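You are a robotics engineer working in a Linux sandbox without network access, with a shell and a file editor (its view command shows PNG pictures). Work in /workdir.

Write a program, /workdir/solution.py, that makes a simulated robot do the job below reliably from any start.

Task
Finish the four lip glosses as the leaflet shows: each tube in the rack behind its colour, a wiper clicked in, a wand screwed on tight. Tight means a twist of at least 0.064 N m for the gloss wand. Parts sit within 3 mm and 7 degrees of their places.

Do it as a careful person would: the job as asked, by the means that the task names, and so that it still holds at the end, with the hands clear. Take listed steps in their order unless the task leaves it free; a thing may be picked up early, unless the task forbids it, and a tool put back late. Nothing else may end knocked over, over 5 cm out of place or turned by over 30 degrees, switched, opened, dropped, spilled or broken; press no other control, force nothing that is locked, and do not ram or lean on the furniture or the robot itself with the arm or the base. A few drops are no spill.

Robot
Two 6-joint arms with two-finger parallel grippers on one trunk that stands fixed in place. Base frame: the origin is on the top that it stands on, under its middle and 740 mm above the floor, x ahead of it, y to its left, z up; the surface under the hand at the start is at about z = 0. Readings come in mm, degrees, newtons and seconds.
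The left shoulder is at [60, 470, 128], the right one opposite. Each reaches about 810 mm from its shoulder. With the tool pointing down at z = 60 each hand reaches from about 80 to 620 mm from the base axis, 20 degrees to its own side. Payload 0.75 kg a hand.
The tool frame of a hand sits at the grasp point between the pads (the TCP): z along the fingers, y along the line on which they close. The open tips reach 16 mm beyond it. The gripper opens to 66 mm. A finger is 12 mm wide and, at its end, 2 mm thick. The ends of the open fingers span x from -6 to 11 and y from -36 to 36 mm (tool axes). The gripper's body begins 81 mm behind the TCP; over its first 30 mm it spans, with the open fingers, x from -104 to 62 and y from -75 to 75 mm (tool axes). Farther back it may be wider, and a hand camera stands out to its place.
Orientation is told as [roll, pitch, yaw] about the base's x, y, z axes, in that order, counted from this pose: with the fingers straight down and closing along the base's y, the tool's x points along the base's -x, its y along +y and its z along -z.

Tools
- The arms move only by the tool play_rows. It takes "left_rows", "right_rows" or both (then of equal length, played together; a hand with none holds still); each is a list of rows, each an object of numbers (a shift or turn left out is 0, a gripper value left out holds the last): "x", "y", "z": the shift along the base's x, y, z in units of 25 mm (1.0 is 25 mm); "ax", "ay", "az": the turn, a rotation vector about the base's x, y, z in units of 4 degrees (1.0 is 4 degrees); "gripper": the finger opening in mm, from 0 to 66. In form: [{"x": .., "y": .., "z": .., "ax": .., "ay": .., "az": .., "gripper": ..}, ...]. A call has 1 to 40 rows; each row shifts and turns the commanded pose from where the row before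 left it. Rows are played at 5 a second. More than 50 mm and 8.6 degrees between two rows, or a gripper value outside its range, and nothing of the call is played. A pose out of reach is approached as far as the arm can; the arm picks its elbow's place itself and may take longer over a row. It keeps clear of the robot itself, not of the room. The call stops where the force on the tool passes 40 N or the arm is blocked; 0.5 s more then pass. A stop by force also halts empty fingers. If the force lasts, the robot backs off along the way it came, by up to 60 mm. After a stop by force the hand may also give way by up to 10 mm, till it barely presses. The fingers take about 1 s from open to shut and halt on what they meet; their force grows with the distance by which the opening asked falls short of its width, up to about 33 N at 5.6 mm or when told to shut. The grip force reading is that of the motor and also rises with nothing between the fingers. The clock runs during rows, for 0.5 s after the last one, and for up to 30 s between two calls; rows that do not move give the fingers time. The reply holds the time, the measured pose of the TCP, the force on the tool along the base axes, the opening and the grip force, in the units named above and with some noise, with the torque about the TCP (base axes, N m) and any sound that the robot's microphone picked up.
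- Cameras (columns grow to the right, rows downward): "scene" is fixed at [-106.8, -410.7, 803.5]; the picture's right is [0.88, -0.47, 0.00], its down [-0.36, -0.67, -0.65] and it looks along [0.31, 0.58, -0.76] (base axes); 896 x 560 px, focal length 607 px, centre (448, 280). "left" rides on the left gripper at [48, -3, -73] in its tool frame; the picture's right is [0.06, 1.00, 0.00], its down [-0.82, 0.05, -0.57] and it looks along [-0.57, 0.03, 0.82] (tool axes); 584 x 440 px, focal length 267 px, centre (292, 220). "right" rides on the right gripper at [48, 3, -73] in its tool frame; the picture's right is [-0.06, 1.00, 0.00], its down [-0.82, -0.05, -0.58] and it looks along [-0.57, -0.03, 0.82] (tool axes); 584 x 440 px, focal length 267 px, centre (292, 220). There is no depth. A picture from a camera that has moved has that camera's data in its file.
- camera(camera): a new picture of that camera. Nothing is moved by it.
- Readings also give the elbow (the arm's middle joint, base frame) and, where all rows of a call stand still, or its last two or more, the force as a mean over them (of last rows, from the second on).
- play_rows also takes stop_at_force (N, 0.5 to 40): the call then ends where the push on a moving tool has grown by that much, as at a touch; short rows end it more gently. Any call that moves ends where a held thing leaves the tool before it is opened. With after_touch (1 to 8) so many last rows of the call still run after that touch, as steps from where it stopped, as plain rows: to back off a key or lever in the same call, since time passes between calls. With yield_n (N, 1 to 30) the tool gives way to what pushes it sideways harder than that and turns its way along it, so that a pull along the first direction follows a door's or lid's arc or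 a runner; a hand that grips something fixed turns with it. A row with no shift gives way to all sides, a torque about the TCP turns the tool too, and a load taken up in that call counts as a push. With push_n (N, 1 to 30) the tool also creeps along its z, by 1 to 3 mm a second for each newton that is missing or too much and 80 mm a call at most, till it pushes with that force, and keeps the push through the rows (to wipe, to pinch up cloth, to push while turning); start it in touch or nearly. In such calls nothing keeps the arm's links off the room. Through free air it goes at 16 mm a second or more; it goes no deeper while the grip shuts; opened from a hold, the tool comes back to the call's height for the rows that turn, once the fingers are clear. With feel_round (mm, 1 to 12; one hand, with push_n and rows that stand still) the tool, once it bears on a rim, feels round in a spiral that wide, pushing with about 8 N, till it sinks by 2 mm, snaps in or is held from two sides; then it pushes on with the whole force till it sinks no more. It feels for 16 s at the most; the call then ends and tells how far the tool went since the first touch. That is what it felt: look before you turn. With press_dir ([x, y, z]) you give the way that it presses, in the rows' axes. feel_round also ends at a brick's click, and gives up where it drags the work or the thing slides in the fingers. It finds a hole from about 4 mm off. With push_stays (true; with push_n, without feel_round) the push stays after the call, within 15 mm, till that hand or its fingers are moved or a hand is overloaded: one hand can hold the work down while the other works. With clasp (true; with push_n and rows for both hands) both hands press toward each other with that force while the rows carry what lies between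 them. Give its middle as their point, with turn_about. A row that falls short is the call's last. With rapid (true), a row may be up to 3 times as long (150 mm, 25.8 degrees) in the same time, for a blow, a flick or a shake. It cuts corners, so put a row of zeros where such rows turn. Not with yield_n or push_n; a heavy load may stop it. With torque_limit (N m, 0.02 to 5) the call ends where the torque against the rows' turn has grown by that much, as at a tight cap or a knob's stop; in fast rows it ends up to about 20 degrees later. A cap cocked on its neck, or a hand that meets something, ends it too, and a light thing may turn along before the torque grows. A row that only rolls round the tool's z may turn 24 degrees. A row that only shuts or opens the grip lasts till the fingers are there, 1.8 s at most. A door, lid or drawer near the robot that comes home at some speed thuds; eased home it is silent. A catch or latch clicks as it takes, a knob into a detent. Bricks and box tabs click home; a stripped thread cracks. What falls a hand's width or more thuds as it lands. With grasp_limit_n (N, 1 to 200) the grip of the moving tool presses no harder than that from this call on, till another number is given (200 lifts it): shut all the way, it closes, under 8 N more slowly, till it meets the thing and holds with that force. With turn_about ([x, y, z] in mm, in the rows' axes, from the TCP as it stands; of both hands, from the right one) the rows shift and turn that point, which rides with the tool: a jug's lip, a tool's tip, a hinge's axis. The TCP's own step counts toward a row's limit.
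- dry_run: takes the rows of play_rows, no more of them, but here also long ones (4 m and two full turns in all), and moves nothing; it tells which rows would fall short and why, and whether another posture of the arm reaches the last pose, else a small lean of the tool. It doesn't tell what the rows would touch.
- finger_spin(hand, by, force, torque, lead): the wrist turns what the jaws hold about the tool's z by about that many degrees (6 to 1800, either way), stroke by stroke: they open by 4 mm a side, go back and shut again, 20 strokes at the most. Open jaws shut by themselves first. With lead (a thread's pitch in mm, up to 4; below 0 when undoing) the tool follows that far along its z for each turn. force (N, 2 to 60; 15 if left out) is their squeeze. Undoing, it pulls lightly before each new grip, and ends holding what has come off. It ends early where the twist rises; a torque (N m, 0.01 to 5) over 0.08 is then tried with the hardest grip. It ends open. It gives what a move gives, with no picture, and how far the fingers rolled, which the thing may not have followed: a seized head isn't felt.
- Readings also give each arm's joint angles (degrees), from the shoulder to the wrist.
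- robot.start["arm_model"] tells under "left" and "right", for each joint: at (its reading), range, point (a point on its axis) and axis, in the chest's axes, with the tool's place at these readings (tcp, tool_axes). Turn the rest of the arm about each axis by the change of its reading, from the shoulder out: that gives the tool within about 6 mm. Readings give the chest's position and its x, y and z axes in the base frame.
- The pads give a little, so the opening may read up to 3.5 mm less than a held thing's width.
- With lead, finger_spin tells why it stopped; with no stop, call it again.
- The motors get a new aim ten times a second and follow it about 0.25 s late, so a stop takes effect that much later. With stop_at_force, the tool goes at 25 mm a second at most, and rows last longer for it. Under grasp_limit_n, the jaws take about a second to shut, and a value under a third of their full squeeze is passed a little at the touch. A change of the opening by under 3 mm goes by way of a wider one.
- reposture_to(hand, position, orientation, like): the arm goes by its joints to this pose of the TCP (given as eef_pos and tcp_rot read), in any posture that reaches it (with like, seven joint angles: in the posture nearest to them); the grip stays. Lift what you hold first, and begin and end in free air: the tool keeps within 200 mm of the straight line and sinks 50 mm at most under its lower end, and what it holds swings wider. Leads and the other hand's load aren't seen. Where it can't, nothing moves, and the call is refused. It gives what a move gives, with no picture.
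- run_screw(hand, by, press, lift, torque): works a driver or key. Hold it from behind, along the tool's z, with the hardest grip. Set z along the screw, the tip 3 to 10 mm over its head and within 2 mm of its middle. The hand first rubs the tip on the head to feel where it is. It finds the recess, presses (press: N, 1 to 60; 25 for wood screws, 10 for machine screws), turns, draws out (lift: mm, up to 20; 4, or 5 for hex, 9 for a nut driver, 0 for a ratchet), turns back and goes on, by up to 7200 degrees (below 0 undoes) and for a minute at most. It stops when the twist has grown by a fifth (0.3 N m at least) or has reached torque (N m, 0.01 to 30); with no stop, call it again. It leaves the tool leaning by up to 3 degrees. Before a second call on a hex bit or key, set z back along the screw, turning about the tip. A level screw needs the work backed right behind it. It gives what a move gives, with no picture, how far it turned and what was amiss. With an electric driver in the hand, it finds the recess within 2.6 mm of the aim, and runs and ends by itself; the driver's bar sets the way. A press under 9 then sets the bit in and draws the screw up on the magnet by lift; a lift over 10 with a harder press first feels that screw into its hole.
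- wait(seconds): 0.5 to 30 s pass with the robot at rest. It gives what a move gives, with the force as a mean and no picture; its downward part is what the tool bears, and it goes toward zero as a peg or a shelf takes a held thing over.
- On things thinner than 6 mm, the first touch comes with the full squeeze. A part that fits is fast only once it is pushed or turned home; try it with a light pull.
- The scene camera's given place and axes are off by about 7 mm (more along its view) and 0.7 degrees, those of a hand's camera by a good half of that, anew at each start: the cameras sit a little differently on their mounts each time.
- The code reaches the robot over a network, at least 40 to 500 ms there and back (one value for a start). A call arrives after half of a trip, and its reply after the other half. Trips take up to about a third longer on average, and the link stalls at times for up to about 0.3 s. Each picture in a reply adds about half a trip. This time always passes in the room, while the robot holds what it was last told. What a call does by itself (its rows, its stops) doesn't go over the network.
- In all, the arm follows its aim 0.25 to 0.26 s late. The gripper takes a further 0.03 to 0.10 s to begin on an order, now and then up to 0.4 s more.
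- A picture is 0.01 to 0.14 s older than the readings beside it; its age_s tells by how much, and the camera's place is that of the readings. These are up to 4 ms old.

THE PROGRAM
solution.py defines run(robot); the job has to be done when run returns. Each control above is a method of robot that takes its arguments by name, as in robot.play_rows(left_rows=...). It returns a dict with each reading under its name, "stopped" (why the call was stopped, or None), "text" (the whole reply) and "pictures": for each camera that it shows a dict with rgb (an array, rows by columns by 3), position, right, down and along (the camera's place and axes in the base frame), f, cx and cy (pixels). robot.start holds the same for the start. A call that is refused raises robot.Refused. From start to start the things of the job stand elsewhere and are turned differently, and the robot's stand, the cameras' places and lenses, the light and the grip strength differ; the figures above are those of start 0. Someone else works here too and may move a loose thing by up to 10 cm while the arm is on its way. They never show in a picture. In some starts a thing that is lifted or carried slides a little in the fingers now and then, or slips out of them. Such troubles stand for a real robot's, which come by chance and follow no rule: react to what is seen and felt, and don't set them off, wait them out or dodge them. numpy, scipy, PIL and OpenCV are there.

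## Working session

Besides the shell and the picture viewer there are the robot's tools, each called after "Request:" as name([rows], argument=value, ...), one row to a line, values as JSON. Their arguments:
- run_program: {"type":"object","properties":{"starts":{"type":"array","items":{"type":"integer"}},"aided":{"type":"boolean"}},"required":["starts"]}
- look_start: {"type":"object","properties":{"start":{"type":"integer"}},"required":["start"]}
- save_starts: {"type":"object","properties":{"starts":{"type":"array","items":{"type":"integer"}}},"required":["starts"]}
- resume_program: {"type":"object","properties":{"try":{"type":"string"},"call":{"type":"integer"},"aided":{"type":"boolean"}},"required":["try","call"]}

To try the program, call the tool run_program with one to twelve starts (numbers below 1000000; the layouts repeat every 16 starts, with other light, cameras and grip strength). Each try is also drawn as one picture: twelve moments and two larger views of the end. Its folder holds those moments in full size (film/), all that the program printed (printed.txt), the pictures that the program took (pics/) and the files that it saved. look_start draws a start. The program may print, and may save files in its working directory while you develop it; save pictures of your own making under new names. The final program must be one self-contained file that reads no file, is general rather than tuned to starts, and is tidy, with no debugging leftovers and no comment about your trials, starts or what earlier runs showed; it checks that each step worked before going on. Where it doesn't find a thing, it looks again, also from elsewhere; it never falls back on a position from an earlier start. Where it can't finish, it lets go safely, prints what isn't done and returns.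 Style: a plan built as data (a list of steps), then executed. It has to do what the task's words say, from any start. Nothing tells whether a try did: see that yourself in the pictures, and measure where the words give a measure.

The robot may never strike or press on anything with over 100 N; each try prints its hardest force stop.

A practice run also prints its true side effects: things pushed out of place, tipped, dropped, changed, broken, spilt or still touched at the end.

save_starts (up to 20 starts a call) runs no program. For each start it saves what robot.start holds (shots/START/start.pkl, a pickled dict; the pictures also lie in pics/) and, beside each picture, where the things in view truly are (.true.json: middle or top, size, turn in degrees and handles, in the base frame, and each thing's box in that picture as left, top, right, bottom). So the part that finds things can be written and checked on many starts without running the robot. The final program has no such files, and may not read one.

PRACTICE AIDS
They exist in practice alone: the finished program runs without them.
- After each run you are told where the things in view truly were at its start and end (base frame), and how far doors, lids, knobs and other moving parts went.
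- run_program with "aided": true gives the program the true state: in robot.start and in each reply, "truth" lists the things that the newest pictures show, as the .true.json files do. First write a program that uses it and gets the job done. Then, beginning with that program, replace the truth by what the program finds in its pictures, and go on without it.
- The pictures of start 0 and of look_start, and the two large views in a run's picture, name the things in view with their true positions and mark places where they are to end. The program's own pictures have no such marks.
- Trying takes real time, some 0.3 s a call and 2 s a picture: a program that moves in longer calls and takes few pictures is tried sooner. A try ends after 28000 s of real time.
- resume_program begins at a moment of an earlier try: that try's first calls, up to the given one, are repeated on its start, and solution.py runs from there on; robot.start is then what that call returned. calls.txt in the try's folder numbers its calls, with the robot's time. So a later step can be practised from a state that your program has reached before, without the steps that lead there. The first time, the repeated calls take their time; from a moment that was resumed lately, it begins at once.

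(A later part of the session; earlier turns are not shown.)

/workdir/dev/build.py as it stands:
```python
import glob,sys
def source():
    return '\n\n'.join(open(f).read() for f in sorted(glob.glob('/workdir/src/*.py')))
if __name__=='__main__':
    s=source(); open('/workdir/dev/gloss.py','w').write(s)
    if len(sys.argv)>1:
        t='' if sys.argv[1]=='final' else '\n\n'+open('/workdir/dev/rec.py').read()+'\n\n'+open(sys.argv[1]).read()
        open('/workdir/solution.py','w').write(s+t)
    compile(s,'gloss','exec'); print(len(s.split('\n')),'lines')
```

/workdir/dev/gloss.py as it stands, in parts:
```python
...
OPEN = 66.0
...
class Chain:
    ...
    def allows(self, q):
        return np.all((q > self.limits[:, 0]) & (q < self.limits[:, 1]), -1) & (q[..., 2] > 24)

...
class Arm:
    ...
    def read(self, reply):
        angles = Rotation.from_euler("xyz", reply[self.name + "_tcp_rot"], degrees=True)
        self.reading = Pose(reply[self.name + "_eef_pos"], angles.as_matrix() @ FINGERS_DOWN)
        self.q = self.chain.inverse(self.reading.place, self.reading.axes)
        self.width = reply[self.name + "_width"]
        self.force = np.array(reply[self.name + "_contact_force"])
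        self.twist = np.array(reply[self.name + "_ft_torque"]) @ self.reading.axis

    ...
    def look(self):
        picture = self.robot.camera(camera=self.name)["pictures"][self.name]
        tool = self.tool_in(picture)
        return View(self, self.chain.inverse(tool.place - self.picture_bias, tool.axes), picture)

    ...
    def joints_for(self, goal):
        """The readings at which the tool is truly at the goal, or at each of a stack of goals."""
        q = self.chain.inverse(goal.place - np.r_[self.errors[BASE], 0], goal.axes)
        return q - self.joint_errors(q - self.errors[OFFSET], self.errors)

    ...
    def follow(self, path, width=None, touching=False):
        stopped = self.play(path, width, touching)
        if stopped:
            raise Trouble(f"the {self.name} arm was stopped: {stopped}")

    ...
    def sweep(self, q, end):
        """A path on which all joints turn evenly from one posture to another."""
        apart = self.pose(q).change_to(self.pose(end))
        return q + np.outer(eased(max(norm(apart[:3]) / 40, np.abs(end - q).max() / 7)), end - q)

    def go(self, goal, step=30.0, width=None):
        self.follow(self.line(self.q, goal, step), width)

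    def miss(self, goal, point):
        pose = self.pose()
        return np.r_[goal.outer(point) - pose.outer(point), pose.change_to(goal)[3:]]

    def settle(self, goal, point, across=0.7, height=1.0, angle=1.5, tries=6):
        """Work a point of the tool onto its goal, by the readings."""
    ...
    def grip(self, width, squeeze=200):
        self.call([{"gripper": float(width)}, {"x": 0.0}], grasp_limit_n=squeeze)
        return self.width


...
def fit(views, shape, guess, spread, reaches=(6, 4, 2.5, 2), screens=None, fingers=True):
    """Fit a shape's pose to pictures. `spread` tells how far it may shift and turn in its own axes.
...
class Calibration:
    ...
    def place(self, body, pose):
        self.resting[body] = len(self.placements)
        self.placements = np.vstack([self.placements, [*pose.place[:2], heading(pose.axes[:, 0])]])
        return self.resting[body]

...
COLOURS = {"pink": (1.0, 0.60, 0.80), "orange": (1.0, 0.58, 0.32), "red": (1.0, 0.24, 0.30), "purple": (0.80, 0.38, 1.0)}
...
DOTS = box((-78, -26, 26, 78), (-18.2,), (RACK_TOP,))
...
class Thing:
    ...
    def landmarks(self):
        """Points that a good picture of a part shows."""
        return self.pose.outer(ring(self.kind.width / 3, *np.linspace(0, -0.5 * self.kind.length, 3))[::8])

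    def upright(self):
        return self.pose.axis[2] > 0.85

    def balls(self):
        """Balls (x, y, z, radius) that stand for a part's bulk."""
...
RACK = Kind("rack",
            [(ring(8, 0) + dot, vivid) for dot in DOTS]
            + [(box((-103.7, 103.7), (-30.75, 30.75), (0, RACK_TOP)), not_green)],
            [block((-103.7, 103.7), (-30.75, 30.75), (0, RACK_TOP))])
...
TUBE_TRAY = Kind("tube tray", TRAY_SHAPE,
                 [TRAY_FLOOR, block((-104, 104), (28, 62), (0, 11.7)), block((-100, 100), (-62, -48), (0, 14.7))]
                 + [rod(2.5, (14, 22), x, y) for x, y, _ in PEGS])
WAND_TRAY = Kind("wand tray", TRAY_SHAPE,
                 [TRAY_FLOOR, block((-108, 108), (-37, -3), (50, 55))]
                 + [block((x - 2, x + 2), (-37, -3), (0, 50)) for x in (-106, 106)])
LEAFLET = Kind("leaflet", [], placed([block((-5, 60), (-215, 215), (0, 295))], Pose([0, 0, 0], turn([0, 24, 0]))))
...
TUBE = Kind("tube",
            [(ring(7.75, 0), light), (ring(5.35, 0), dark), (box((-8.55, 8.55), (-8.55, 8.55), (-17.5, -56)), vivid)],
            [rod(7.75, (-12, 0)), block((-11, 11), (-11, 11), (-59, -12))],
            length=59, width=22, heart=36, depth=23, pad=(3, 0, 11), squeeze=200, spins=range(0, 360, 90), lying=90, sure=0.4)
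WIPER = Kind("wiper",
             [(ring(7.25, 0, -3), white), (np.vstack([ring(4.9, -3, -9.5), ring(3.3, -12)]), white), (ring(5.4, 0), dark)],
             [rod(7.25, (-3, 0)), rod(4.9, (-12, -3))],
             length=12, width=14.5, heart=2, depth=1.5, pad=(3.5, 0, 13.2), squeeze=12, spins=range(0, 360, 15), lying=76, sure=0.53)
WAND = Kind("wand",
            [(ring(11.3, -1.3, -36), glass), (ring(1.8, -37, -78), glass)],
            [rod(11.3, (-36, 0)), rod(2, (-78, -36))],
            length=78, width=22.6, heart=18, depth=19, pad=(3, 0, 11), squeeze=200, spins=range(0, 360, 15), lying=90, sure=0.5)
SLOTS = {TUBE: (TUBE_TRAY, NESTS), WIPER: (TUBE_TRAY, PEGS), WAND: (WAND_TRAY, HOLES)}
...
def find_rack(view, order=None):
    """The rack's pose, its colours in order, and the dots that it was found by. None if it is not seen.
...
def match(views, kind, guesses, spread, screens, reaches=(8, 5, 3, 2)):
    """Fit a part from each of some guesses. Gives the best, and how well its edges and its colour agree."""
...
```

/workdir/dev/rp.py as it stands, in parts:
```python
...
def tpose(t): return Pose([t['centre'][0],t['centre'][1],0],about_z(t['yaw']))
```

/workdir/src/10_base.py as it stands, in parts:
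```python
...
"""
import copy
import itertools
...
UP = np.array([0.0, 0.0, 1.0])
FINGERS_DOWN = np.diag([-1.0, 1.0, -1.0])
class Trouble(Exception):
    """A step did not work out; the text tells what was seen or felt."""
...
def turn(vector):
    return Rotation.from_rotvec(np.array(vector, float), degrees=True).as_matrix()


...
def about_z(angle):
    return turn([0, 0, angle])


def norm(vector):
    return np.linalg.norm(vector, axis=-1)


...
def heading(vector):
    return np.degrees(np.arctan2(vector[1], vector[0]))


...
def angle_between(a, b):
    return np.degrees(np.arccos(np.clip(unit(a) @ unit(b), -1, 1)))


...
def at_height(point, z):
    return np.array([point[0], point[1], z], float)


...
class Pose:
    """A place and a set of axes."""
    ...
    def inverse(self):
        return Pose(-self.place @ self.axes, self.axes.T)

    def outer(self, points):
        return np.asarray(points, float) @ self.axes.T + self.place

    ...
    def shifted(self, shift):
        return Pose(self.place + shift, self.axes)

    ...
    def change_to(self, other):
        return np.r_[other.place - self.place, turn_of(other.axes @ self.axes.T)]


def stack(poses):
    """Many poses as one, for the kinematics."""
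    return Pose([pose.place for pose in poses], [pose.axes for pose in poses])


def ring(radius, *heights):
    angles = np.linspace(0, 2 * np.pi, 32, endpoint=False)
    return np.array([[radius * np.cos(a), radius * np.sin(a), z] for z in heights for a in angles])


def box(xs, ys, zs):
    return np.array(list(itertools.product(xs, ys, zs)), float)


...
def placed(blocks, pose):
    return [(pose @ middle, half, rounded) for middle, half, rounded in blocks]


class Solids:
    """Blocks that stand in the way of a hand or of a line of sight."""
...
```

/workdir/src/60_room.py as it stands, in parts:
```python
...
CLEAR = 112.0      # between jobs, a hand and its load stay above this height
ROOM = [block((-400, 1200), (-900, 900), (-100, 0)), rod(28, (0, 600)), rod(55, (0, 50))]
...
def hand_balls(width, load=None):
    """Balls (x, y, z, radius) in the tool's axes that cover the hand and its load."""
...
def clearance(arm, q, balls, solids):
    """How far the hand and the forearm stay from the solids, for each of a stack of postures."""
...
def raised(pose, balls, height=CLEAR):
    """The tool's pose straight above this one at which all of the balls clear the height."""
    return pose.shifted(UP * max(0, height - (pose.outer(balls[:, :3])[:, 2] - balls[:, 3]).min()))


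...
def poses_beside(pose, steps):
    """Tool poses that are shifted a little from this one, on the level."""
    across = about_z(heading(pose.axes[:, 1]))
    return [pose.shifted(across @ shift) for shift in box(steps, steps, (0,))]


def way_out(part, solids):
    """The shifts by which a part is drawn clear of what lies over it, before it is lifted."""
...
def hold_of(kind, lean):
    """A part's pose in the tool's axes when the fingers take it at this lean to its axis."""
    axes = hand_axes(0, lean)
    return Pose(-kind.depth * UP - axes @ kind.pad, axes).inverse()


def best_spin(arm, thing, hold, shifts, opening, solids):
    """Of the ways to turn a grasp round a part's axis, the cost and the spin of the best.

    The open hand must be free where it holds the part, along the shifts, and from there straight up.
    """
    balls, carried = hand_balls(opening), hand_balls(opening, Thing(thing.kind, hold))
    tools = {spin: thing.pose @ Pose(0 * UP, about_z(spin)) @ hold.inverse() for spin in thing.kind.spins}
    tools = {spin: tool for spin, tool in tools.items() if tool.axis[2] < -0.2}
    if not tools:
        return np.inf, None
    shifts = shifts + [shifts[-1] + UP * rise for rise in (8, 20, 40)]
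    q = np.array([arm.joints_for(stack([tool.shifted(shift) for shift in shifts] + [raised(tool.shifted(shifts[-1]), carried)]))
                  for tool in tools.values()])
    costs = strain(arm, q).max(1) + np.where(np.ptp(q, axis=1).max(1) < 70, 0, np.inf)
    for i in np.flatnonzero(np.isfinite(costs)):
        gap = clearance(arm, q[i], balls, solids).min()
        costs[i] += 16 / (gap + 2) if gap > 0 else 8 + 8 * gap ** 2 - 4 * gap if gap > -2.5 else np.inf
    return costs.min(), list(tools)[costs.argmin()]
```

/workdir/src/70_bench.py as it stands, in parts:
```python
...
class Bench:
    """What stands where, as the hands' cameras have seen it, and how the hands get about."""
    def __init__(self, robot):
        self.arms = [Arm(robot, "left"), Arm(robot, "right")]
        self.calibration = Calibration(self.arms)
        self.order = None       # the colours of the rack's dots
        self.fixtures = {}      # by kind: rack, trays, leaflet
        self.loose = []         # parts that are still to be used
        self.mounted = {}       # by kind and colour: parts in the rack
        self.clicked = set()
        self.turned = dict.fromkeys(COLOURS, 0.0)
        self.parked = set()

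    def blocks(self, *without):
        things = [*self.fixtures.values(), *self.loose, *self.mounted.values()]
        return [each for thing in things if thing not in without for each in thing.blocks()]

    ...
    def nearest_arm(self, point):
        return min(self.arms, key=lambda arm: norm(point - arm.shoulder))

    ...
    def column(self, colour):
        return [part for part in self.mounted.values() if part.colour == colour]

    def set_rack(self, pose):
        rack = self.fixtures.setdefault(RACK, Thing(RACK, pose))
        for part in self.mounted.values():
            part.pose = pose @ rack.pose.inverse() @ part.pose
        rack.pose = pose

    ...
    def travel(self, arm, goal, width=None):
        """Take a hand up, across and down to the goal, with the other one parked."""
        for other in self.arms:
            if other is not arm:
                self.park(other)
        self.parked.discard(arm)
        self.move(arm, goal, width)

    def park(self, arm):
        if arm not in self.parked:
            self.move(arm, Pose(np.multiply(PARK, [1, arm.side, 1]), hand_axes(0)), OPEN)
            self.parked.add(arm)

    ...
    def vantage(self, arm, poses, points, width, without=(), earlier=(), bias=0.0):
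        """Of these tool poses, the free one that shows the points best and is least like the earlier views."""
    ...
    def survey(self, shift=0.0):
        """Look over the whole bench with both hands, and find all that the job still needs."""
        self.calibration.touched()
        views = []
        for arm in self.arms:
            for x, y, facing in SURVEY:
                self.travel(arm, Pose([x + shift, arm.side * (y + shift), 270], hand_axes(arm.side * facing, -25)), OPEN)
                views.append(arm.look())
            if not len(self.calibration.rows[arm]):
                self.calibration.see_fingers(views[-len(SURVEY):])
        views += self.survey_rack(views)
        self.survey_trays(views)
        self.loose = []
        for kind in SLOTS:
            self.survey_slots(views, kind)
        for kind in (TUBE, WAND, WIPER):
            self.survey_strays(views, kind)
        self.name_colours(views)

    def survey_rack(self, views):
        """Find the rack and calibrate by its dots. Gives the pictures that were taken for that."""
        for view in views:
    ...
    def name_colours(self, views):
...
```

```bash
cd /workdir; cat > src/80_carry.py <<'E'
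# ---------------------------------------------------------------- carrying a part to its seat

Carry = collections.namedtuple("Carry", "cost arm part hold spin shifts opening")
ENTRIES = {TUBE: (4, 11, 18, 23), WIPER: (3, 8), WAND: (5, 14, 30, 44, 51)}      # depths by which a part is let in
RETRIES = [(0, 0), (0, 0), (1.5, 0), (-1.5, 0), (0, 1.5), (0, -1.5), (3, 0), (-3, 0)]


def spun(pose, spin):
    return pose @ Pose(0 * UP, about_z(spin))


def seat_spin(bench, arm, seat, hold):
    shifts = [0 * UP, ENTRIES[seat.kind][-1] * UP]
    return best_spin(arm, seat, hold, shifts, seat.kind.width + 10, bench.solids(*bench.column(seat.colour)))


def plan_carry(bench, parts, seat):
    """The easiest way to take one of the parts to the seat. A stray goes first, while the rack has room."""
    ways = {part: (way_out(part, bench.solids(part)), bench.solids(part)) for part in parts}
    best = Carry(np.inf, *[None] * 6)
    for lean, arm in itertools.product((0, 10, 20, 30, 40, 50, 55, 60, 65, 70), bench.arms):
        bonuses = {part: 14 * part.stray for part in parts if part.upright() or lean > 30}
        if not bonuses or lean / 8 - max(bonuses.values()) > best.cost:
            continue
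        hold = hold_of(seat.kind, lean)
        base = lean / 8 + seat_spin(bench, arm, seat, hold)[0]
        for part, (play, extra) in itertools.product(bonuses, ((11, 0), (6, 2.5))):
            if base + extra - bonuses[part] < best.cost:
                shifts, solids = ways[part]
                cost, spin = best_spin(arm, part, hold, shifts, seat.kind.width + play, solids)
                if base + extra + cost - bonuses[part] < best.cost:
                    best = Carry(base + extra + cost - bonuses[part], arm, part, hold, spin, shifts, seat.kind.width + play)
    if best.part is None:
        raise Trouble(f"no hand can bring a {seat.kind.name} to the {seat.colour} pocket")
    return best


def refit(bench, view, part, slack):
    """Bring a part's place up to date from one picture. Its height and its tilt are known better than that."""
    level = np.abs(part.pose.axes[2]) < 0.7
    guesses = [part.pose.shifted(shift) for shift in box(*[(-slack, 0, slack)] * 2, (0,))]
    spread = [*np.where(level, slack, 0.6), *np.where(level | (not part.stray), 0, 3)]
    found, score = match([view], part.kind, guesses, spread, bench.solids(part))
    if score < part.kind.sure - 0.15 or norm(found.pose.place - part.pose.place) > 3 * slack:
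        raise Trouble(f"the {part.kind.name} is not where it was seen")
    part.pose = found.pose


def look_from_near(bench, arm, pose, points, steps, without=()):
    """A picture of some points, from the tool's pose or from as little beside it as shows them."""
    poses = poses_beside(pose, steps)
    width = arm.width if arm.load else OPEN
    best = bench.vantage(arm, poses, points, width, without, bias=norm(stack(poses).place - pose.place) / 60)
    bench.travel(arm, best, width)
    return arm.look()


def glide(arm, goal, point, step):
    """Work a point of the tool toward its goal in straight steps, each of which makes up for the last."""
    for left in range(int(norm(arm.miss(goal, point)[:3]) / step), -1, -1):
        way = goal.place - arm.pose().place
        arm.go(goal.shifted(-UP * way[2] * left / (left + 1)), step / 2)
    arm.settle(goal, point)


def take(bench, carry):
    """Find the part again, close the fingers on it and lift it clear. Gives the tool's pose at the grasp."""
    _, arm, part, hold, spin, shifts, opening = carry

    def grasp(shift):
        return (spun(part.pose, spin) @ hold.inverse()).shifted(shift)

    above = raised(grasp(shifts[-1]), hand_balls(OPEN))
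    refit(bench, look_from_near(bench, arm, above, part.landmarks(), (-30, 0, 30), (part,)), part, 4)
    lowest = raised(grasp(shifts[-1]), hand_balls(opening), part.balls()[:, 2:].sum(1).max() + 10)
    nears = [lowest.shifted(UP * rise) for rise in (0, 8, 16, 28, 44)]
    gaps = clearance(arm, arm.joints_for(stack(nears)), hand_balls(opening), bench.solids())
    near = nears[np.argmax(np.minimum(gaps, 7))]
    bench.travel(arm, near, opening)
    refit(bench, arm.look(), part, 2)
    arm.settle(grasp(shifts[-1] + UP * (near.place - grasp(shifts[-1]).place)[2]), part.kind.pad, 1.5, 3, 2.5)
    for shift in shifts[::-1]:
        glide(arm, grasp(shift), part.kind.pad, 16)
    width = arm.grip(0, part.kind.squeeze)
    if not 0.65 * part.kind.width < width < part.kind.width + 2.5:
        arm.grip(opening)
        raise Trouble(f"the fingers shut to {width:.1f} mm, not on the {part.kind.name}")
    origin, arm.load = arm.pose(), Thing(part.kind, hold, part.colour)
    bench.loose.remove(part)
    for shift in shifts[1:]:
        arm.go(origin.shifted(shift), 8)
    arm.go(raised(origin.shifted(shifts[-1]), hand_balls(width, arm.load)), 12)
    return origin


def check_load(view):
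    """Measure how the part lies in the fingers: it may have slid or swung."""
    load = view.arm.load
    pad = Pose(load.kind.pad)
    held = [view.tool @ load.pose]
    slid = [view.tool @ pad @ Pose(0 * UP, turn([0, swung, 0])) @ pad.inverse() @ load.pose @ Pose(UP * slide * load.kind.length)
            for slide in (0.06, -0.06, -0.13, -0.2) for swung in (-12, 0, 12)]
    spread = [2, 0.7, 2, 1, 4, 1.5 * (load.kind is TUBE)]
    found, score = match([view], load.kind, held, spread, None)
    if score < 0.75:
        other, better = match([view], load.kind, slid, spread, None)
        if better > score + 0.1:
            found, score = other, better
    if score < 0.2 or view.width < 0.6 * load.kind.width:
        raise Trouble(f"the {load.kind.name} is not in the fingers")
    load.pose = view.tool.inverse() @ found.pose


def see_rack(bench, view):
    """The rack's pose as one picture has it, or None. The bench follows suit."""
    rack, load, found = bench.fixtures[RACK], view.arm.load, find_rack(view, bench.order)
    screens = Solids(ROOM + bench.blocks(rack) + (placed(load.blocks(), view.tool) if load else []))
    moved = found and norm(found[0].place - rack.pose.place) > 6
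    pose, score = fit([view], RACK.shape, found[0] if moved else rack.pose, [3, 3, 1.5, 0.3, 0.3, 1.5], (8, 5, 3, 2), screens)
    if score < 0.5:
        return None
    bench.set_rack(Pose(at_height(pose.place, 0), about_z(heading(pose.axes[:, 0]))))
    return pose


def find_seat(bench, arm, colour):
    """With the part held high, look for the rack, which may have been moved. Gives the part's spin for its seat."""
    for attempt in range(6):
        seat, rack = bench.seat(arm.load.kind, colour), bench.fixtures[RACK].pose
        spin = seat_spin(bench, arm, seat, arm.load.pose)[1]
        if spin is None:
            raise Trouble(f"the {colour} pocket is out of this grasp's reach")
        above = raised(spun(seat.pose, spin) @ arm.load.pose.inverse(), hand_balls(arm.width, arm.load), CLEAR + 25 * bool(attempt))
        points = rack.outer(DOTS + ring(8, 0)[::8, None]).reshape(-1, 3) + 70 * bool(attempt) * about_z(100 * attempt)[0]
        view = look_from_near(bench, arm, above, points, (-80, -40, 0, 40, 80))
        check_load(view)
        if see_rack(bench, view) and norm(bench.seat(arm.load.kind, colour).pose.change_to(seat.pose)) < 12:
            return spin
    raise Trouble("the rack is not where it was seen")


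def aim_at_mouth(bench, arm, colour, spin):
    """Look at the part and at the opening that takes it in one picture. Gives the part's pose at that mouth."""
    kind, entry = arm.load.kind, ENTRIES[arm.load.kind][-1] - 1
    mouth = spun(bench.seat(kind, colour).pose, spin).shifted(UP * entry)
    below = bench.column(colour)[-1:]
    if below:
        points = below[0].pose.outer(ring(7, 0)[::4])
    else:
        dots = bench.fixtures[RACK].pose.outer(DOTS)
        points = (dots[norm(dots - mouth.outer(-UP * kind.length)).argsort()[:3]] + ring(8, 0)[::8, None]).reshape(-1, 3)
    hover = (mouth @ arm.load.pose.inverse()).shifted(UP * (24 if below else 44))
    view = look_from_near(bench, arm, hover, points, (-44, -22, 0, 22, 44), below)
    check_load(view)
    planned, rack = bench.fixtures[RACK].pose, see_rack(bench, view)
    if rack:
        mouth = rack @ planned.inverse() @ mouth
    elif not below:
        raise Trouble("the rack does not show from close by")
    for part in below:
        guess = Pose(at_height(part.pose.place, part.pose.place[2] + (rack.place[2] if rack else 0)), part.pose.axes)
        screens = Solids(bench.blocks(part) + placed(arm.load.blocks(), view.tool))
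        guesses = [guess.shifted(shift) for shift in box(*[(-2.5, 0, 2.5)] * 2, (0,))]
        found, score = match([view], part.kind, guesses, [2, 2, 0.5, 1, 1, 0], screens, (5, 3, 2))
        if score < 0.25:
            raise Trouble(f"the {colour} {part.kind.name} does not show in the rack")
        mouth = Pose(at_height(found.pose.place, mouth.place[2]), mouth.axes)
    return mouth


def let_in(arm, goal, depths):
    """Lower the hand from the goal by these depths in turn, until something holds it up. Tells how deep it got."""
    for last, depth in zip((0,) + depths, depths):
        arm.follow(arm.joints_for(stack([goal.shifted(-UP * each) for each in np.linspace(last, depth, 4)[1:]])), touching=True)
        reached = goal.place[2] - arm.pose().place[2]
        if reached < depth - 4:
            break
    return reached


def release(arm):
    opening, arm.load = arm.load.kind.width + 10, None
    arm.grip(opening)
    arm.go(raised(arm.pose().shifted(UP * 30), hand_balls(opening)), 14)


def put(bench, arm, colour):
    """Let the part that the hand holds into its seat, and let go of it."""
    kind, spin = arm.load.kind, find_seat(bench, arm, colour)
    for offset in RETRIES:
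        mouth = aim_at_mouth(bench, arm, colour, spin)
        goal, tip = (mouth @ Pose([*offset, 0])) @ arm.load.pose.inverse(), arm.load.pose.outer(-UP * kind.length)
        arm.go(at_level(goal, arm.pose()), 15)
        arm.go(goal.shifted(UP * 12), 12)
        glide(arm, goal.shifted(UP * 3), tip, 5)
        if let_in(arm, goal, ENTRIES[kind]) > 0.5 * ENTRIES[kind][-1]:
            return release(arm)
        arm.go(arm.pose().shifted(UP * 25), 8)
    raise Trouble(f"the {kind.name} does not go into its seat")


def at_level(goal, pose):
    return Pose(at_height(goal.place, pose.place[2]), goal.axes)


def put_back(bench, carry, origin):
    """Set the part down where it was taken."""
    arm = carry.arm
    origin = origin @ carry.hold @ arm.load.pose.inverse()
    height = ENTRIES[arm.load.kind][-1]
    bench.travel(arm, origin.shifted(carry.shifts[-1] + UP * (height + 15)))
    glide(arm, origin.shifted(carry.shifts[-1] + UP * height), arm.load.pose.outer(-UP * arm.load.kind.length), 6)
    let_in(arm, origin.shifted(carry.shifts[-1] + UP * height), ENTRIES[arm.load.kind])


def see_seated(bench, arm, kind, colour):
    """Look whether the part stands in its seat, and if so enter it as mounted."""
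    seat = bench.seat(kind, colour)
    view = look_from_near(bench, arm, arm.pose(), seat.landmarks()[:4], (-40, 0, 40), bench.column(colour))
    guesses = [seat.pose.shifted(shift) for shift in box(*[(-2.5, 0, 2.5)] * 2, (0,))]
    part, score = match([view], kind, guesses, [2, 2, 1.5, 1, 1, 0], bench.solids())
    if score < 0.3 or norm(part.pose.place - seat.pose.place) > 5:
        raise Trouble(f"the {kind.name} does not stand in the {colour} seat")
    bench.mounted[kind, colour] = seat


def mount(bench, kind, colour):
    """Bring a part of this kind to its seat in the column of this colour."""
    parts = [part for part in bench.loose if part.kind is kind and part.colour in (None, colour)]
    if not parts:
        raise Trouble(f"no {kind.name} for the {colour} gloss is in the pictures")
    carry = plan_carry(bench, parts, bench.seat(kind, colour))
    arm, snaps = carry.arm, carry.arm.snaps
    try:
        origin = take(bench, carry)
        try:
            put(bench, arm, colour)
        except Trouble:
            if arm.load and arm.width > 0.6 * kind.width:
                put_back(bench, carry, origin)
            raise
    finally:
        if arm.load:
            release(arm)
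    see_seated(bench, arm, kind, colour)
    if kind is WIPER and arm.snaps > snaps:
        bench.clicked.add(colour)
E
cat > src/85_finish.py <<'E'
# ---------------------------------------------------------------- clicking and screwing

PITCH = 2.75           # of the wand's thread, which has two turns
CAP_OPENING = 32.0


def click(bench, colour):
    """Press the wiper into the tube's neck with the fingertips, until it snaps."""
    if colour in bench.clicked:
        return
    wiper, solids = bench.mounted[WIPER, colour], bench.solids(*bench.column(colour))
    hold = Pose([3.5, 0, 16], FINGERS_DOWN)
    plans = [(*best_spin(arm, wiper, hold, [0 * UP], 6, solids), arm) for arm in bench.arms]
    _, spin, arm = min(plans, key=lambda plan: plan[0] + 2 * (plan[2] in bench.parked))
    if spin is None:
        raise Trouble(f"no hand reaches the {colour} wiper from above")
    above = raised(spun(wiper.pose, spin) @ hold.inverse(), hand_balls(OPEN))
    view = look_from_near(bench, arm, above, wiper.landmarks()[:4], (-25, 0, 25), bench.column(colour))
    see_rack(bench, view)
    refit(bench, view, wiper, 2.5)
    goal, snaps = spun(wiper.pose, spin) @ hold.inverse(), arm.snaps
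    bench.travel(arm, goal.shifted(UP * 14), 6)
    glide(arm, goal.shifted(UP * 4), hold.place, 6)
    for depth in (4, 10, 16, 22, 28, 34):
        stopped = arm.play(arm.joints_for(stack([goal.shifted(-UP * (depth - left)) for left in (3, 0, 0)])), touching=True)
        if stopped or arm.snaps > snaps:
            break
    arm.go(raised(arm.pose().shifted(UP * 30), hand_balls(6)), 10)
    if arm.snaps == snaps:
        raise Trouble(f"the {colour} wiper did not snap in")
    bench.clicked.add(colour)


def over_cap(arm, top, roll):
    """The posture with the pads round a cap whose top is there, and the wrist rolled clockwise by so much."""
    return np.r_[arm.joints_for(Pose(top - UP * 6, FINGERS_DOWN))[:5], arm.chain.sense * roll]


def free_rolls(bench, arm, wand):
    """The longest run of wrist rolls over the cap at which the hand stays clear of everything."""
    rolls = np.arange(-140, 141, 10)
    q = np.array([over_cap(arm, wand.pose.place - UP * 5, roll) for roll in rolls])
    if not arm.chain.allows(q).all():
        raise Trouble(f"the {arm.name} hand does not reach the {wand.colour} wand from above")
    free = clearance(arm, q, hand_balls(CAP_OPENING), bench.solids(*bench.column(wand.colour))) > 6
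    run = max((list(rolls[[i for i, _ in group]]) for clear, group in itertools.groupby(enumerate(free), lambda each: each[1]) if clear),
              key=len, default=[0])
    if run[-1] - run[0] < 50:
        raise Trouble(f"there is no room to turn the {wand.colour} wand")
    return run[0], run[-1] - 25 * (run[-1] < rolls[-1])


def tighten(bench, colour):
    """Screw the wand down stroke by stroke, and draw it tight against the end of its thread."""
    wand = bench.mounted[WAND, colour]
    arm = bench.nearest_arm(wand.pose.place)
    first, last = free_rolls(bench, arm, wand)
    above = raised(arm.pose(over_cap(arm, wand.pose.place, first)), hand_balls(OPEN), CLEAR + 10)
    view = look_from_near(bench, arm, above, wand.landmarks(), (-25, 0, 25), bench.column(colour))
    see_rack(bench, view)
    refit(bench, view, wand, 2.5)

    def posture(roll, further=0.0):
        return over_cap(arm, wand.pose.place - UP * PITCH * min(bench.turned[colour] + further, 720) / 360, roll)

    def twist(by, step, limit):
        """Turn the cap on, and tell whether the twist grew to the limit."""
        start = arm.chain.sense * arm.q[5]
        stopped = arm.play(np.linspace(arm.q, posture(start + by, by), int(by / step) + 2)[1:], torque_limit=limit)
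        bench.turned[colour] += arm.chain.sense * arm.q[5] - start
        return bool(stopped)

    bench.travel(arm, arm.pose(posture(first)).shifted(UP * 34), CAP_OPENING)
    arm.settle(arm.pose(posture(first)).shifted(UP * 32), (0, 0, 11), 1.5, 3, 2.5)
    glide(arm, arm.pose(posture(first)), (0, 0, 11), 16)
    tight, budget = False, bench.turned[colour] + 1100
    try:
        while not tight:
            if abs(arm.grip(0) - WAND.width) > 3:
                raise Trouble(f"the fingers do not hold the {colour} cap")
            while not tight and last - arm.chain.sense * arm.q[5] > 10:
                tight = twist(min(100, last - arm.chain.sense * arm.q[5]), 8, 0.06) and twist(26, 1.5, 0.13)
            arm.grip(CAP_OPENING)
            if not tight:
                if bench.turned[colour] > budget:
                    raise Trouble(f"the {colour} wand turns without getting tight")
                arm.follow(arm.sweep(arm.q, posture(first)))
                arm.settle(arm.pose(posture(first)), (0, 0, 11), 1, 1.5, 3, 3)
    finally:
        arm.grip(CAP_OPENING)
        arm.go(raised(arm.pose().shifted(UP * 30), hand_balls(CAP_OPENING)), 14)
    if bench.turned[colour] < 480:
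        raise Trouble(f"the {colour} wand stuck after {bench.turned[colour]:.0f} degrees")
E
cat > src/90_plan.py <<'E'
# ---------------------------------------------------------------- the plan

Step = collections.namedtuple("Step", "text colour action arguments")
TRIES = 4


def build_plan():
    """The leaflet's steps: all tubes, then all wipers, then all wands."""
    plan = [Step("stand the tube in the rack", colour, mount, (TUBE, colour)) for colour in COLOURS]
    for colour in COLOURS:
        plan.append(Step("set a wiper in the neck", colour, mount, (WIPER, colour)))
        plan.append(Step("click the wiper in", colour, click, (colour,)))
    plan += [Step("set a wand in the tube", colour, mount, (WAND, colour)) for colour in COLOURS]
    plan += [Step("screw the wand tight", colour, tighten, (colour,)) for colour in COLOURS]
    return plan


def carry_out(bench, step, troubles):
    """Do one step; after trouble, look over the bench anew and try again. Tells whether it worked."""
    for attempt in range(TRIES):
        try:
            if not bench.known:
                bench.survey(shift=(0, 0, 20, -20)[attempt])
            step.action(bench, *step.arguments)
            return True
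        except troubles as trouble:
            print(f"{step.colour}, {step.text}: {trouble}")
            bench.known = False
    return False


def run(robot):
    bench, troubles, undone = Bench(robot), (Trouble, robot.Refused), []
    for step in build_plan():
        if any(step.colour == earlier.colour for earlier in undone) or not carry_out(bench, step, troubles):
            undone.append(step)
    for arm in bench.arms:
        try:
            bench.park(arm)
        except troubles as trouble:
            print(f"parking: {trouble}")
    for step in undone:
        print(f"Not done: {step.colour}, {step.text}")
    if not undone:
        print("All four glosses are finished.")
E
sed -i 's/^import copy$/import collections\nimport copy/' src/10_base.py
python - <<'E'
s=open('/workdir/src/70_bench.py').read()
s=s.replace('''        self.order = None  ''','''        self.known = False      # whether what follows can be trusted
        self.order = None  ''').replace('''        self.name_colours(views)

''','''        self.name_colours(views)
        self.known = True

''',1)
open('/workdir/src/70_bench.py','w').write(s)
s=open('/workdir/src/60_room.py').read()
s=s.replace("    return costs.min(), list(tools)[costs.argmin()]","    return costs.min(), list(tools)[costs.argmin()] if np.isfinite(costs.min()) else None")
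open('/workdir/src/60_room.py','w').write(s)
E
cd dev; python build.py; cat > t23.py <<'E'
from rp import *
import json,time
def truth(k):
    T={}
    for f in glob.glob(f'../shots/{k}/pics/*.true.json'):
        d=json.load(open(f)); d=d if isinstance(d,list) else d.get('things',d)
        for t in d: T[t['name'],tuple(t['centre'])]=t
    return list(T.values())
class R0:
    def __init__(s,k): s.start=pickle.load(open(f'/workdir/shots/{k}/start.pkl','rb'))
AZ={(0,'wand'):174,(1,'wand'):-176,(4,'wand'):32,(7,'wand'):177,(11,'wand'):-169,(1,'wiper'):174,(7,'wiper'):93}
def bench_of(k,sign=1):
    B=Bench(R0(k)); B.order=list(COLOURS)
    for t in truth(k):
        n=t['name']; c=np.array(t['centre'],float)
        for K in (RACK,TUBE_TRAY,WAND_TRAY):
            if K.name in n: B.fixtures[K]=Thing(K,tpose(t))
        if 'leaflet' in n: B.fixtures[LEAFLET]=Thing(LEAFLET,tpose(t)@Pose([0,-96.5,0],about_z(90)))
        if 'tray' in n: continue
        for K in (TUBE,WIPER,WAND):
            if K.name in n:
                tilt=t['tilt'] if t['tilt']>30 else 0; az=AZ.get((k,K.name),t['yaw']+90*sign) if tilt else t['yaw']
                ax=about_z(az)@turn([0,tilt,0]); p=Thing(K,Pose(c+ax[:,2]*K.length/2,ax),n.split()[0] if K is TUBE else None)
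                p.stray=abs(p.pose.place[2]-SLOTS[K][1][0,2])>2; B.loose.append(p)
    return B
if __name__=='__main__':
  for k in map(int,sys.argv[1:]):
    for sign in ((1,-1) if k in(3,5,6,10,13) else (1,)):
        B=bench_of(k,sign); t0=time.time(); print(k,sign,end=' ')
        for kind in (TUBE,WIPER,WAND):
            for col in COLOURS:
                parts=[p for p in B.loose if p.kind is kind and p.colour in(None,col)]
                if not parts: print('none',end=' '); B.mounted[kind,col]=B.seat(kind,col); continue
                try:
                    c=plan_carry(B,parts,B.seat(kind,col)); B.loose.remove(c.part); lean=angle_between(c.hold.axis,-UP)
                    print('%s%.0f:%.0f%s%s%s'%(c.arm.name[0].upper(),lean,c.cost+14*c.part.stray,'*'*int(c.part.stray),'d'*(len(c.shifts)>1),'n'*(c.opening<kind.width+8)),end=' ')
                except Trouble as e: print('FAIL',end=' ')
                B.mounted[kind,col]=B.seat(kind,col)
            print('|',end=' ')
        for col in COLOURS:
            w=B.mounted[WAND,col]
            try: a,b=free_rolls(B,B.nearest_arm(w.pose.place),w); print(b-a,end=' ')
            except Trouble as e: print('FAIL',end=' ')
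        print('%.0fs'%(time.time()-t0))
E
python t23.py 0 1 2 3 4 5 6 7 > /tmp/o1 2>&1 & python t23.py 8 9 10 11 12 13 14 15 > /tmp/o2 2>&1; wait; cat /tmp/o1 /tmp/o2
```

```text
1709 lines
0 1 L0:2 L0:2 L0:2 L0:2 | L0:2 L0:2 L0:2 L0:2 | L10:4* R50:12*d L30:8 R30:7 | 280 280 280 280 21s
1 1 L0:2 L0:2 L0:2 L0:2 | L0:3* L0:2 L0:2 FAIL | R0:2 R0:3 R10:5 FAIL | 45 280 280 280 32s
2 1 L0:3 L0:3 L0:2 L0:2 | L0:3 L0:2 L0:2 L0:2 | R10:3 R10:4 R10:4 R10:5 | 280 280 280 280 17s
3 1 L10:5 L0:3 L0:3 L0:2 | L0:3 L0:3 L0:2 none | R0:2 R0:2 R10:4 R70:113*n | 280 280 280 280 16s
3 -1 L10:5 L0:3 L0:3 L0:2 | L0:3 L0:3 L0:2 none | R0:2 R0:2 R10:4 R55:20* | 280 280 280 280 16s
4 1 L0:3 L0:3 L0:2 L0:2 | L0:3 L0:2 L0:2 L0:2 | R70:20*d L30:8 R40:9 R30:9 | 280 280 280 280 13s
5 1 L0:2 L0:3 L0:3 L10:5 | L0:2 L0:2 L0:2 L0:4 | R0:2 R0:2 R0:2 R70:75*d | 155 280 280 280 17s
5 -1 L0:2 L0:3 L0:3 L10:5 | L0:2 L0:2 L0:2 L0:4 | R0:2 R0:2 R0:2 FAIL | 155 280 280 280 16s
6 1 L0:2 L0:3 L0:2 L0:3 | L0:2 L0:2 L0:2 L0:3 | R70:17* L10:5 R20:5 R10:4 | 280 280 280 280 12s
6 -1 L0:2 L0:3 L0:2 L0:3 | L0:2 L0:2 L0:2 L0:3 | R50:12* L10:5 R20:5 R10:4 | 280 280 280 280 9s
7 1 L0:2 L0:3 L0:3 L10:6 | L50:12* L0:2 L0:3 L10:5 | R50:12*d R10:4 R0:2 R0:2 | 280 280 280 280 13s
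8 1 L0:2 L0:3 L0:2 L0:2 | L0:3* L0:2 L0:2 L0:2 | R20:5 R20:6 R20:6 R10:5 | 280 280 280 280 22s
9 1 L0:3 L0:3 L10:5 L20:8 | L0:4* L0:3 L10:4 L20:6 | R10:4 R0:2 R0:2 R0:2 | 280 280 280 280 19s
10 1 L0:2 L0:2 L0:2 L0:2 | L0:2 L0:2 L0:2 L0:2 | R0:2 R10:4 R20:6 FAIL | 280 280 280 280 20s
10 -1 L0:2 L0:2 L0:2 L0:2 | L0:2 L0:2 L0:2 L0:2 | R0:2 R10:4 R20:6 R60:26* | 280 280 280 280 18s
11 1 L10:5 L0:3 L0:3 L0:2 | L0:4* L0:2 L0:2 L0:2 | R0:2 R0:2 R10:4 FAIL | 280 280 280 280 16s
12 1 L0:3 L0:3 L0:2 L0:2 | L0:7* L0:2 L0:2 L0:2 | R0:2 R0:2 R10:4 R20:6 | 280 280 280 280 11s
13 1 L10:5 L0:3 L0:2 L0:2 | L10:4 L0:2 L0:2 L0:2 | R0:2 R0:3 R10:4 FAIL | 280 280 280 280 15s
13 -1 L10:5 L0:3 L0:2 L0:2 | L10:4 L0:2 L0:2 L0:2 | R50:11* R0:3 R10:4 R20:6 | 280 280 280 280 13s
14 1 L20:7 L10:5 L0:3 L0:2 | L20:6 L10:4 L0:2 L0:2 | R0:2* R0:2 R0:2 R0:2 | 280 280 280 280 11s
15 1 L0:3 L0:4 L10:4 L10:6 | L0:3 L0:3 L10:4 L10:5 | R0:2 R0:2 R0:2 R0:2 | 160 280 280 280 12s
```

```bash
cd /workdir; ls; ls src dev; wc -l src/*.py; cat dev/build.py; cat dev/rec.py
```

```text
dev
pics
runs
shots
solution.py
src
start0
dev:
__pycache__
a.py
build.py
crop.py
e1.py
e2.py
e3.py
e4.py
e5.py
e6.py
geo.py
gloss.py
kin.py
lay.py
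lib0.py
rack0.py
rec.py
rp.py
sheet.py
t1.py
t10.py
t11.py
t12.py
t13.py
t14.py
t15.py
t16.py
t17.py
t18.py
t2.py
t20.py
t21.py
t22.py
t23.py
t3.py
t4.py
t5.py
t6.py
t7.py
t8.py
t9.py
vw.py

src:
10_base.py
20_arm.py
30_view.py
40_calibration.py
45_things.py
50_find.py
60_room.py
70_bench.py
80_carry.py
85_finish.py
90_plan.py
  160 src/10_base.py
  220 src/20_arm.py
  182 src/30_view.py
  121 src/40_calibration.py
   79 src/45_things.py
  199 src/50_find.py
  112 src/60_room.py
  230 src/70_bench.py
  247 src/80_carry.py
   93 src/85_finish.py
   45 src/90_plan.py
 1688 total
import glob,sys
def source():
    return '\n\n'.join(open(f).read() for f in sorted(glob.glob('/workdir/src/*.py')))
if __name__=='__main__':
    s=source(); open('/workdir/dev/gloss.py','w').write(s)
    if len(sys.argv)>1:
        t='' if sys.argv[1]=='final' else '\n\n'+open('/workdir/dev/rec.py').read()+'\n\n'+open(sys.argv[1]).read()
        open('/workdir/solution.py','w').write(s+t)
    compile(s,'gloss','exec'); print(len(s.split('\n')),'lines')
import pickle as _pk, time as _tm, traceback as _tb
np.set_printoptions(precision=2,suppress=True,linewidth=190)
class Rec:
    def __init__(s,robot):
        s._r=robot; s.start=robot.start; s.Refused=robot.Refused; s.log=[]; s.notes=[]; s.truth=robot.start.get('truth'); s.t0=_tm.time(); s.time=0
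        s.start=dict(robot.start); s.start.pop('truth',None)
    def __getattr__(s,name):
        def f(**k):
            r=getattr(s._r,name)(**k); d=dict(r)
            if 'time_s' in d: s.time=d['time_s']
            if d.get('truth'): s.truth=d['truth']
            if d.get('pictures'):
                d['pictures']={c:{**p,'rgb':cv2.imencode('.png',np.ascontiguousarray(p['rgb']),[cv2.IMWRITE_PNG_COMPRESSION,1])[1]} for c,p in d['pictures'].items()}
            s.log.append((name,k,d)); r=dict(r); r.pop('truth',None); return r
        return f
    def note(s,*a): s.notes.append((len(s.log),)+a)
    def save(s):
        _pk.dump(dict(start=s._r.start,log=s.log,notes=s.notes),open('rec.pkl','wb')); print('real %.0f cpu %.0f robot %.0f calls %d'%(_tm.time()-s.t0,_tm.process_time(),s.time,len(s.log)))
```

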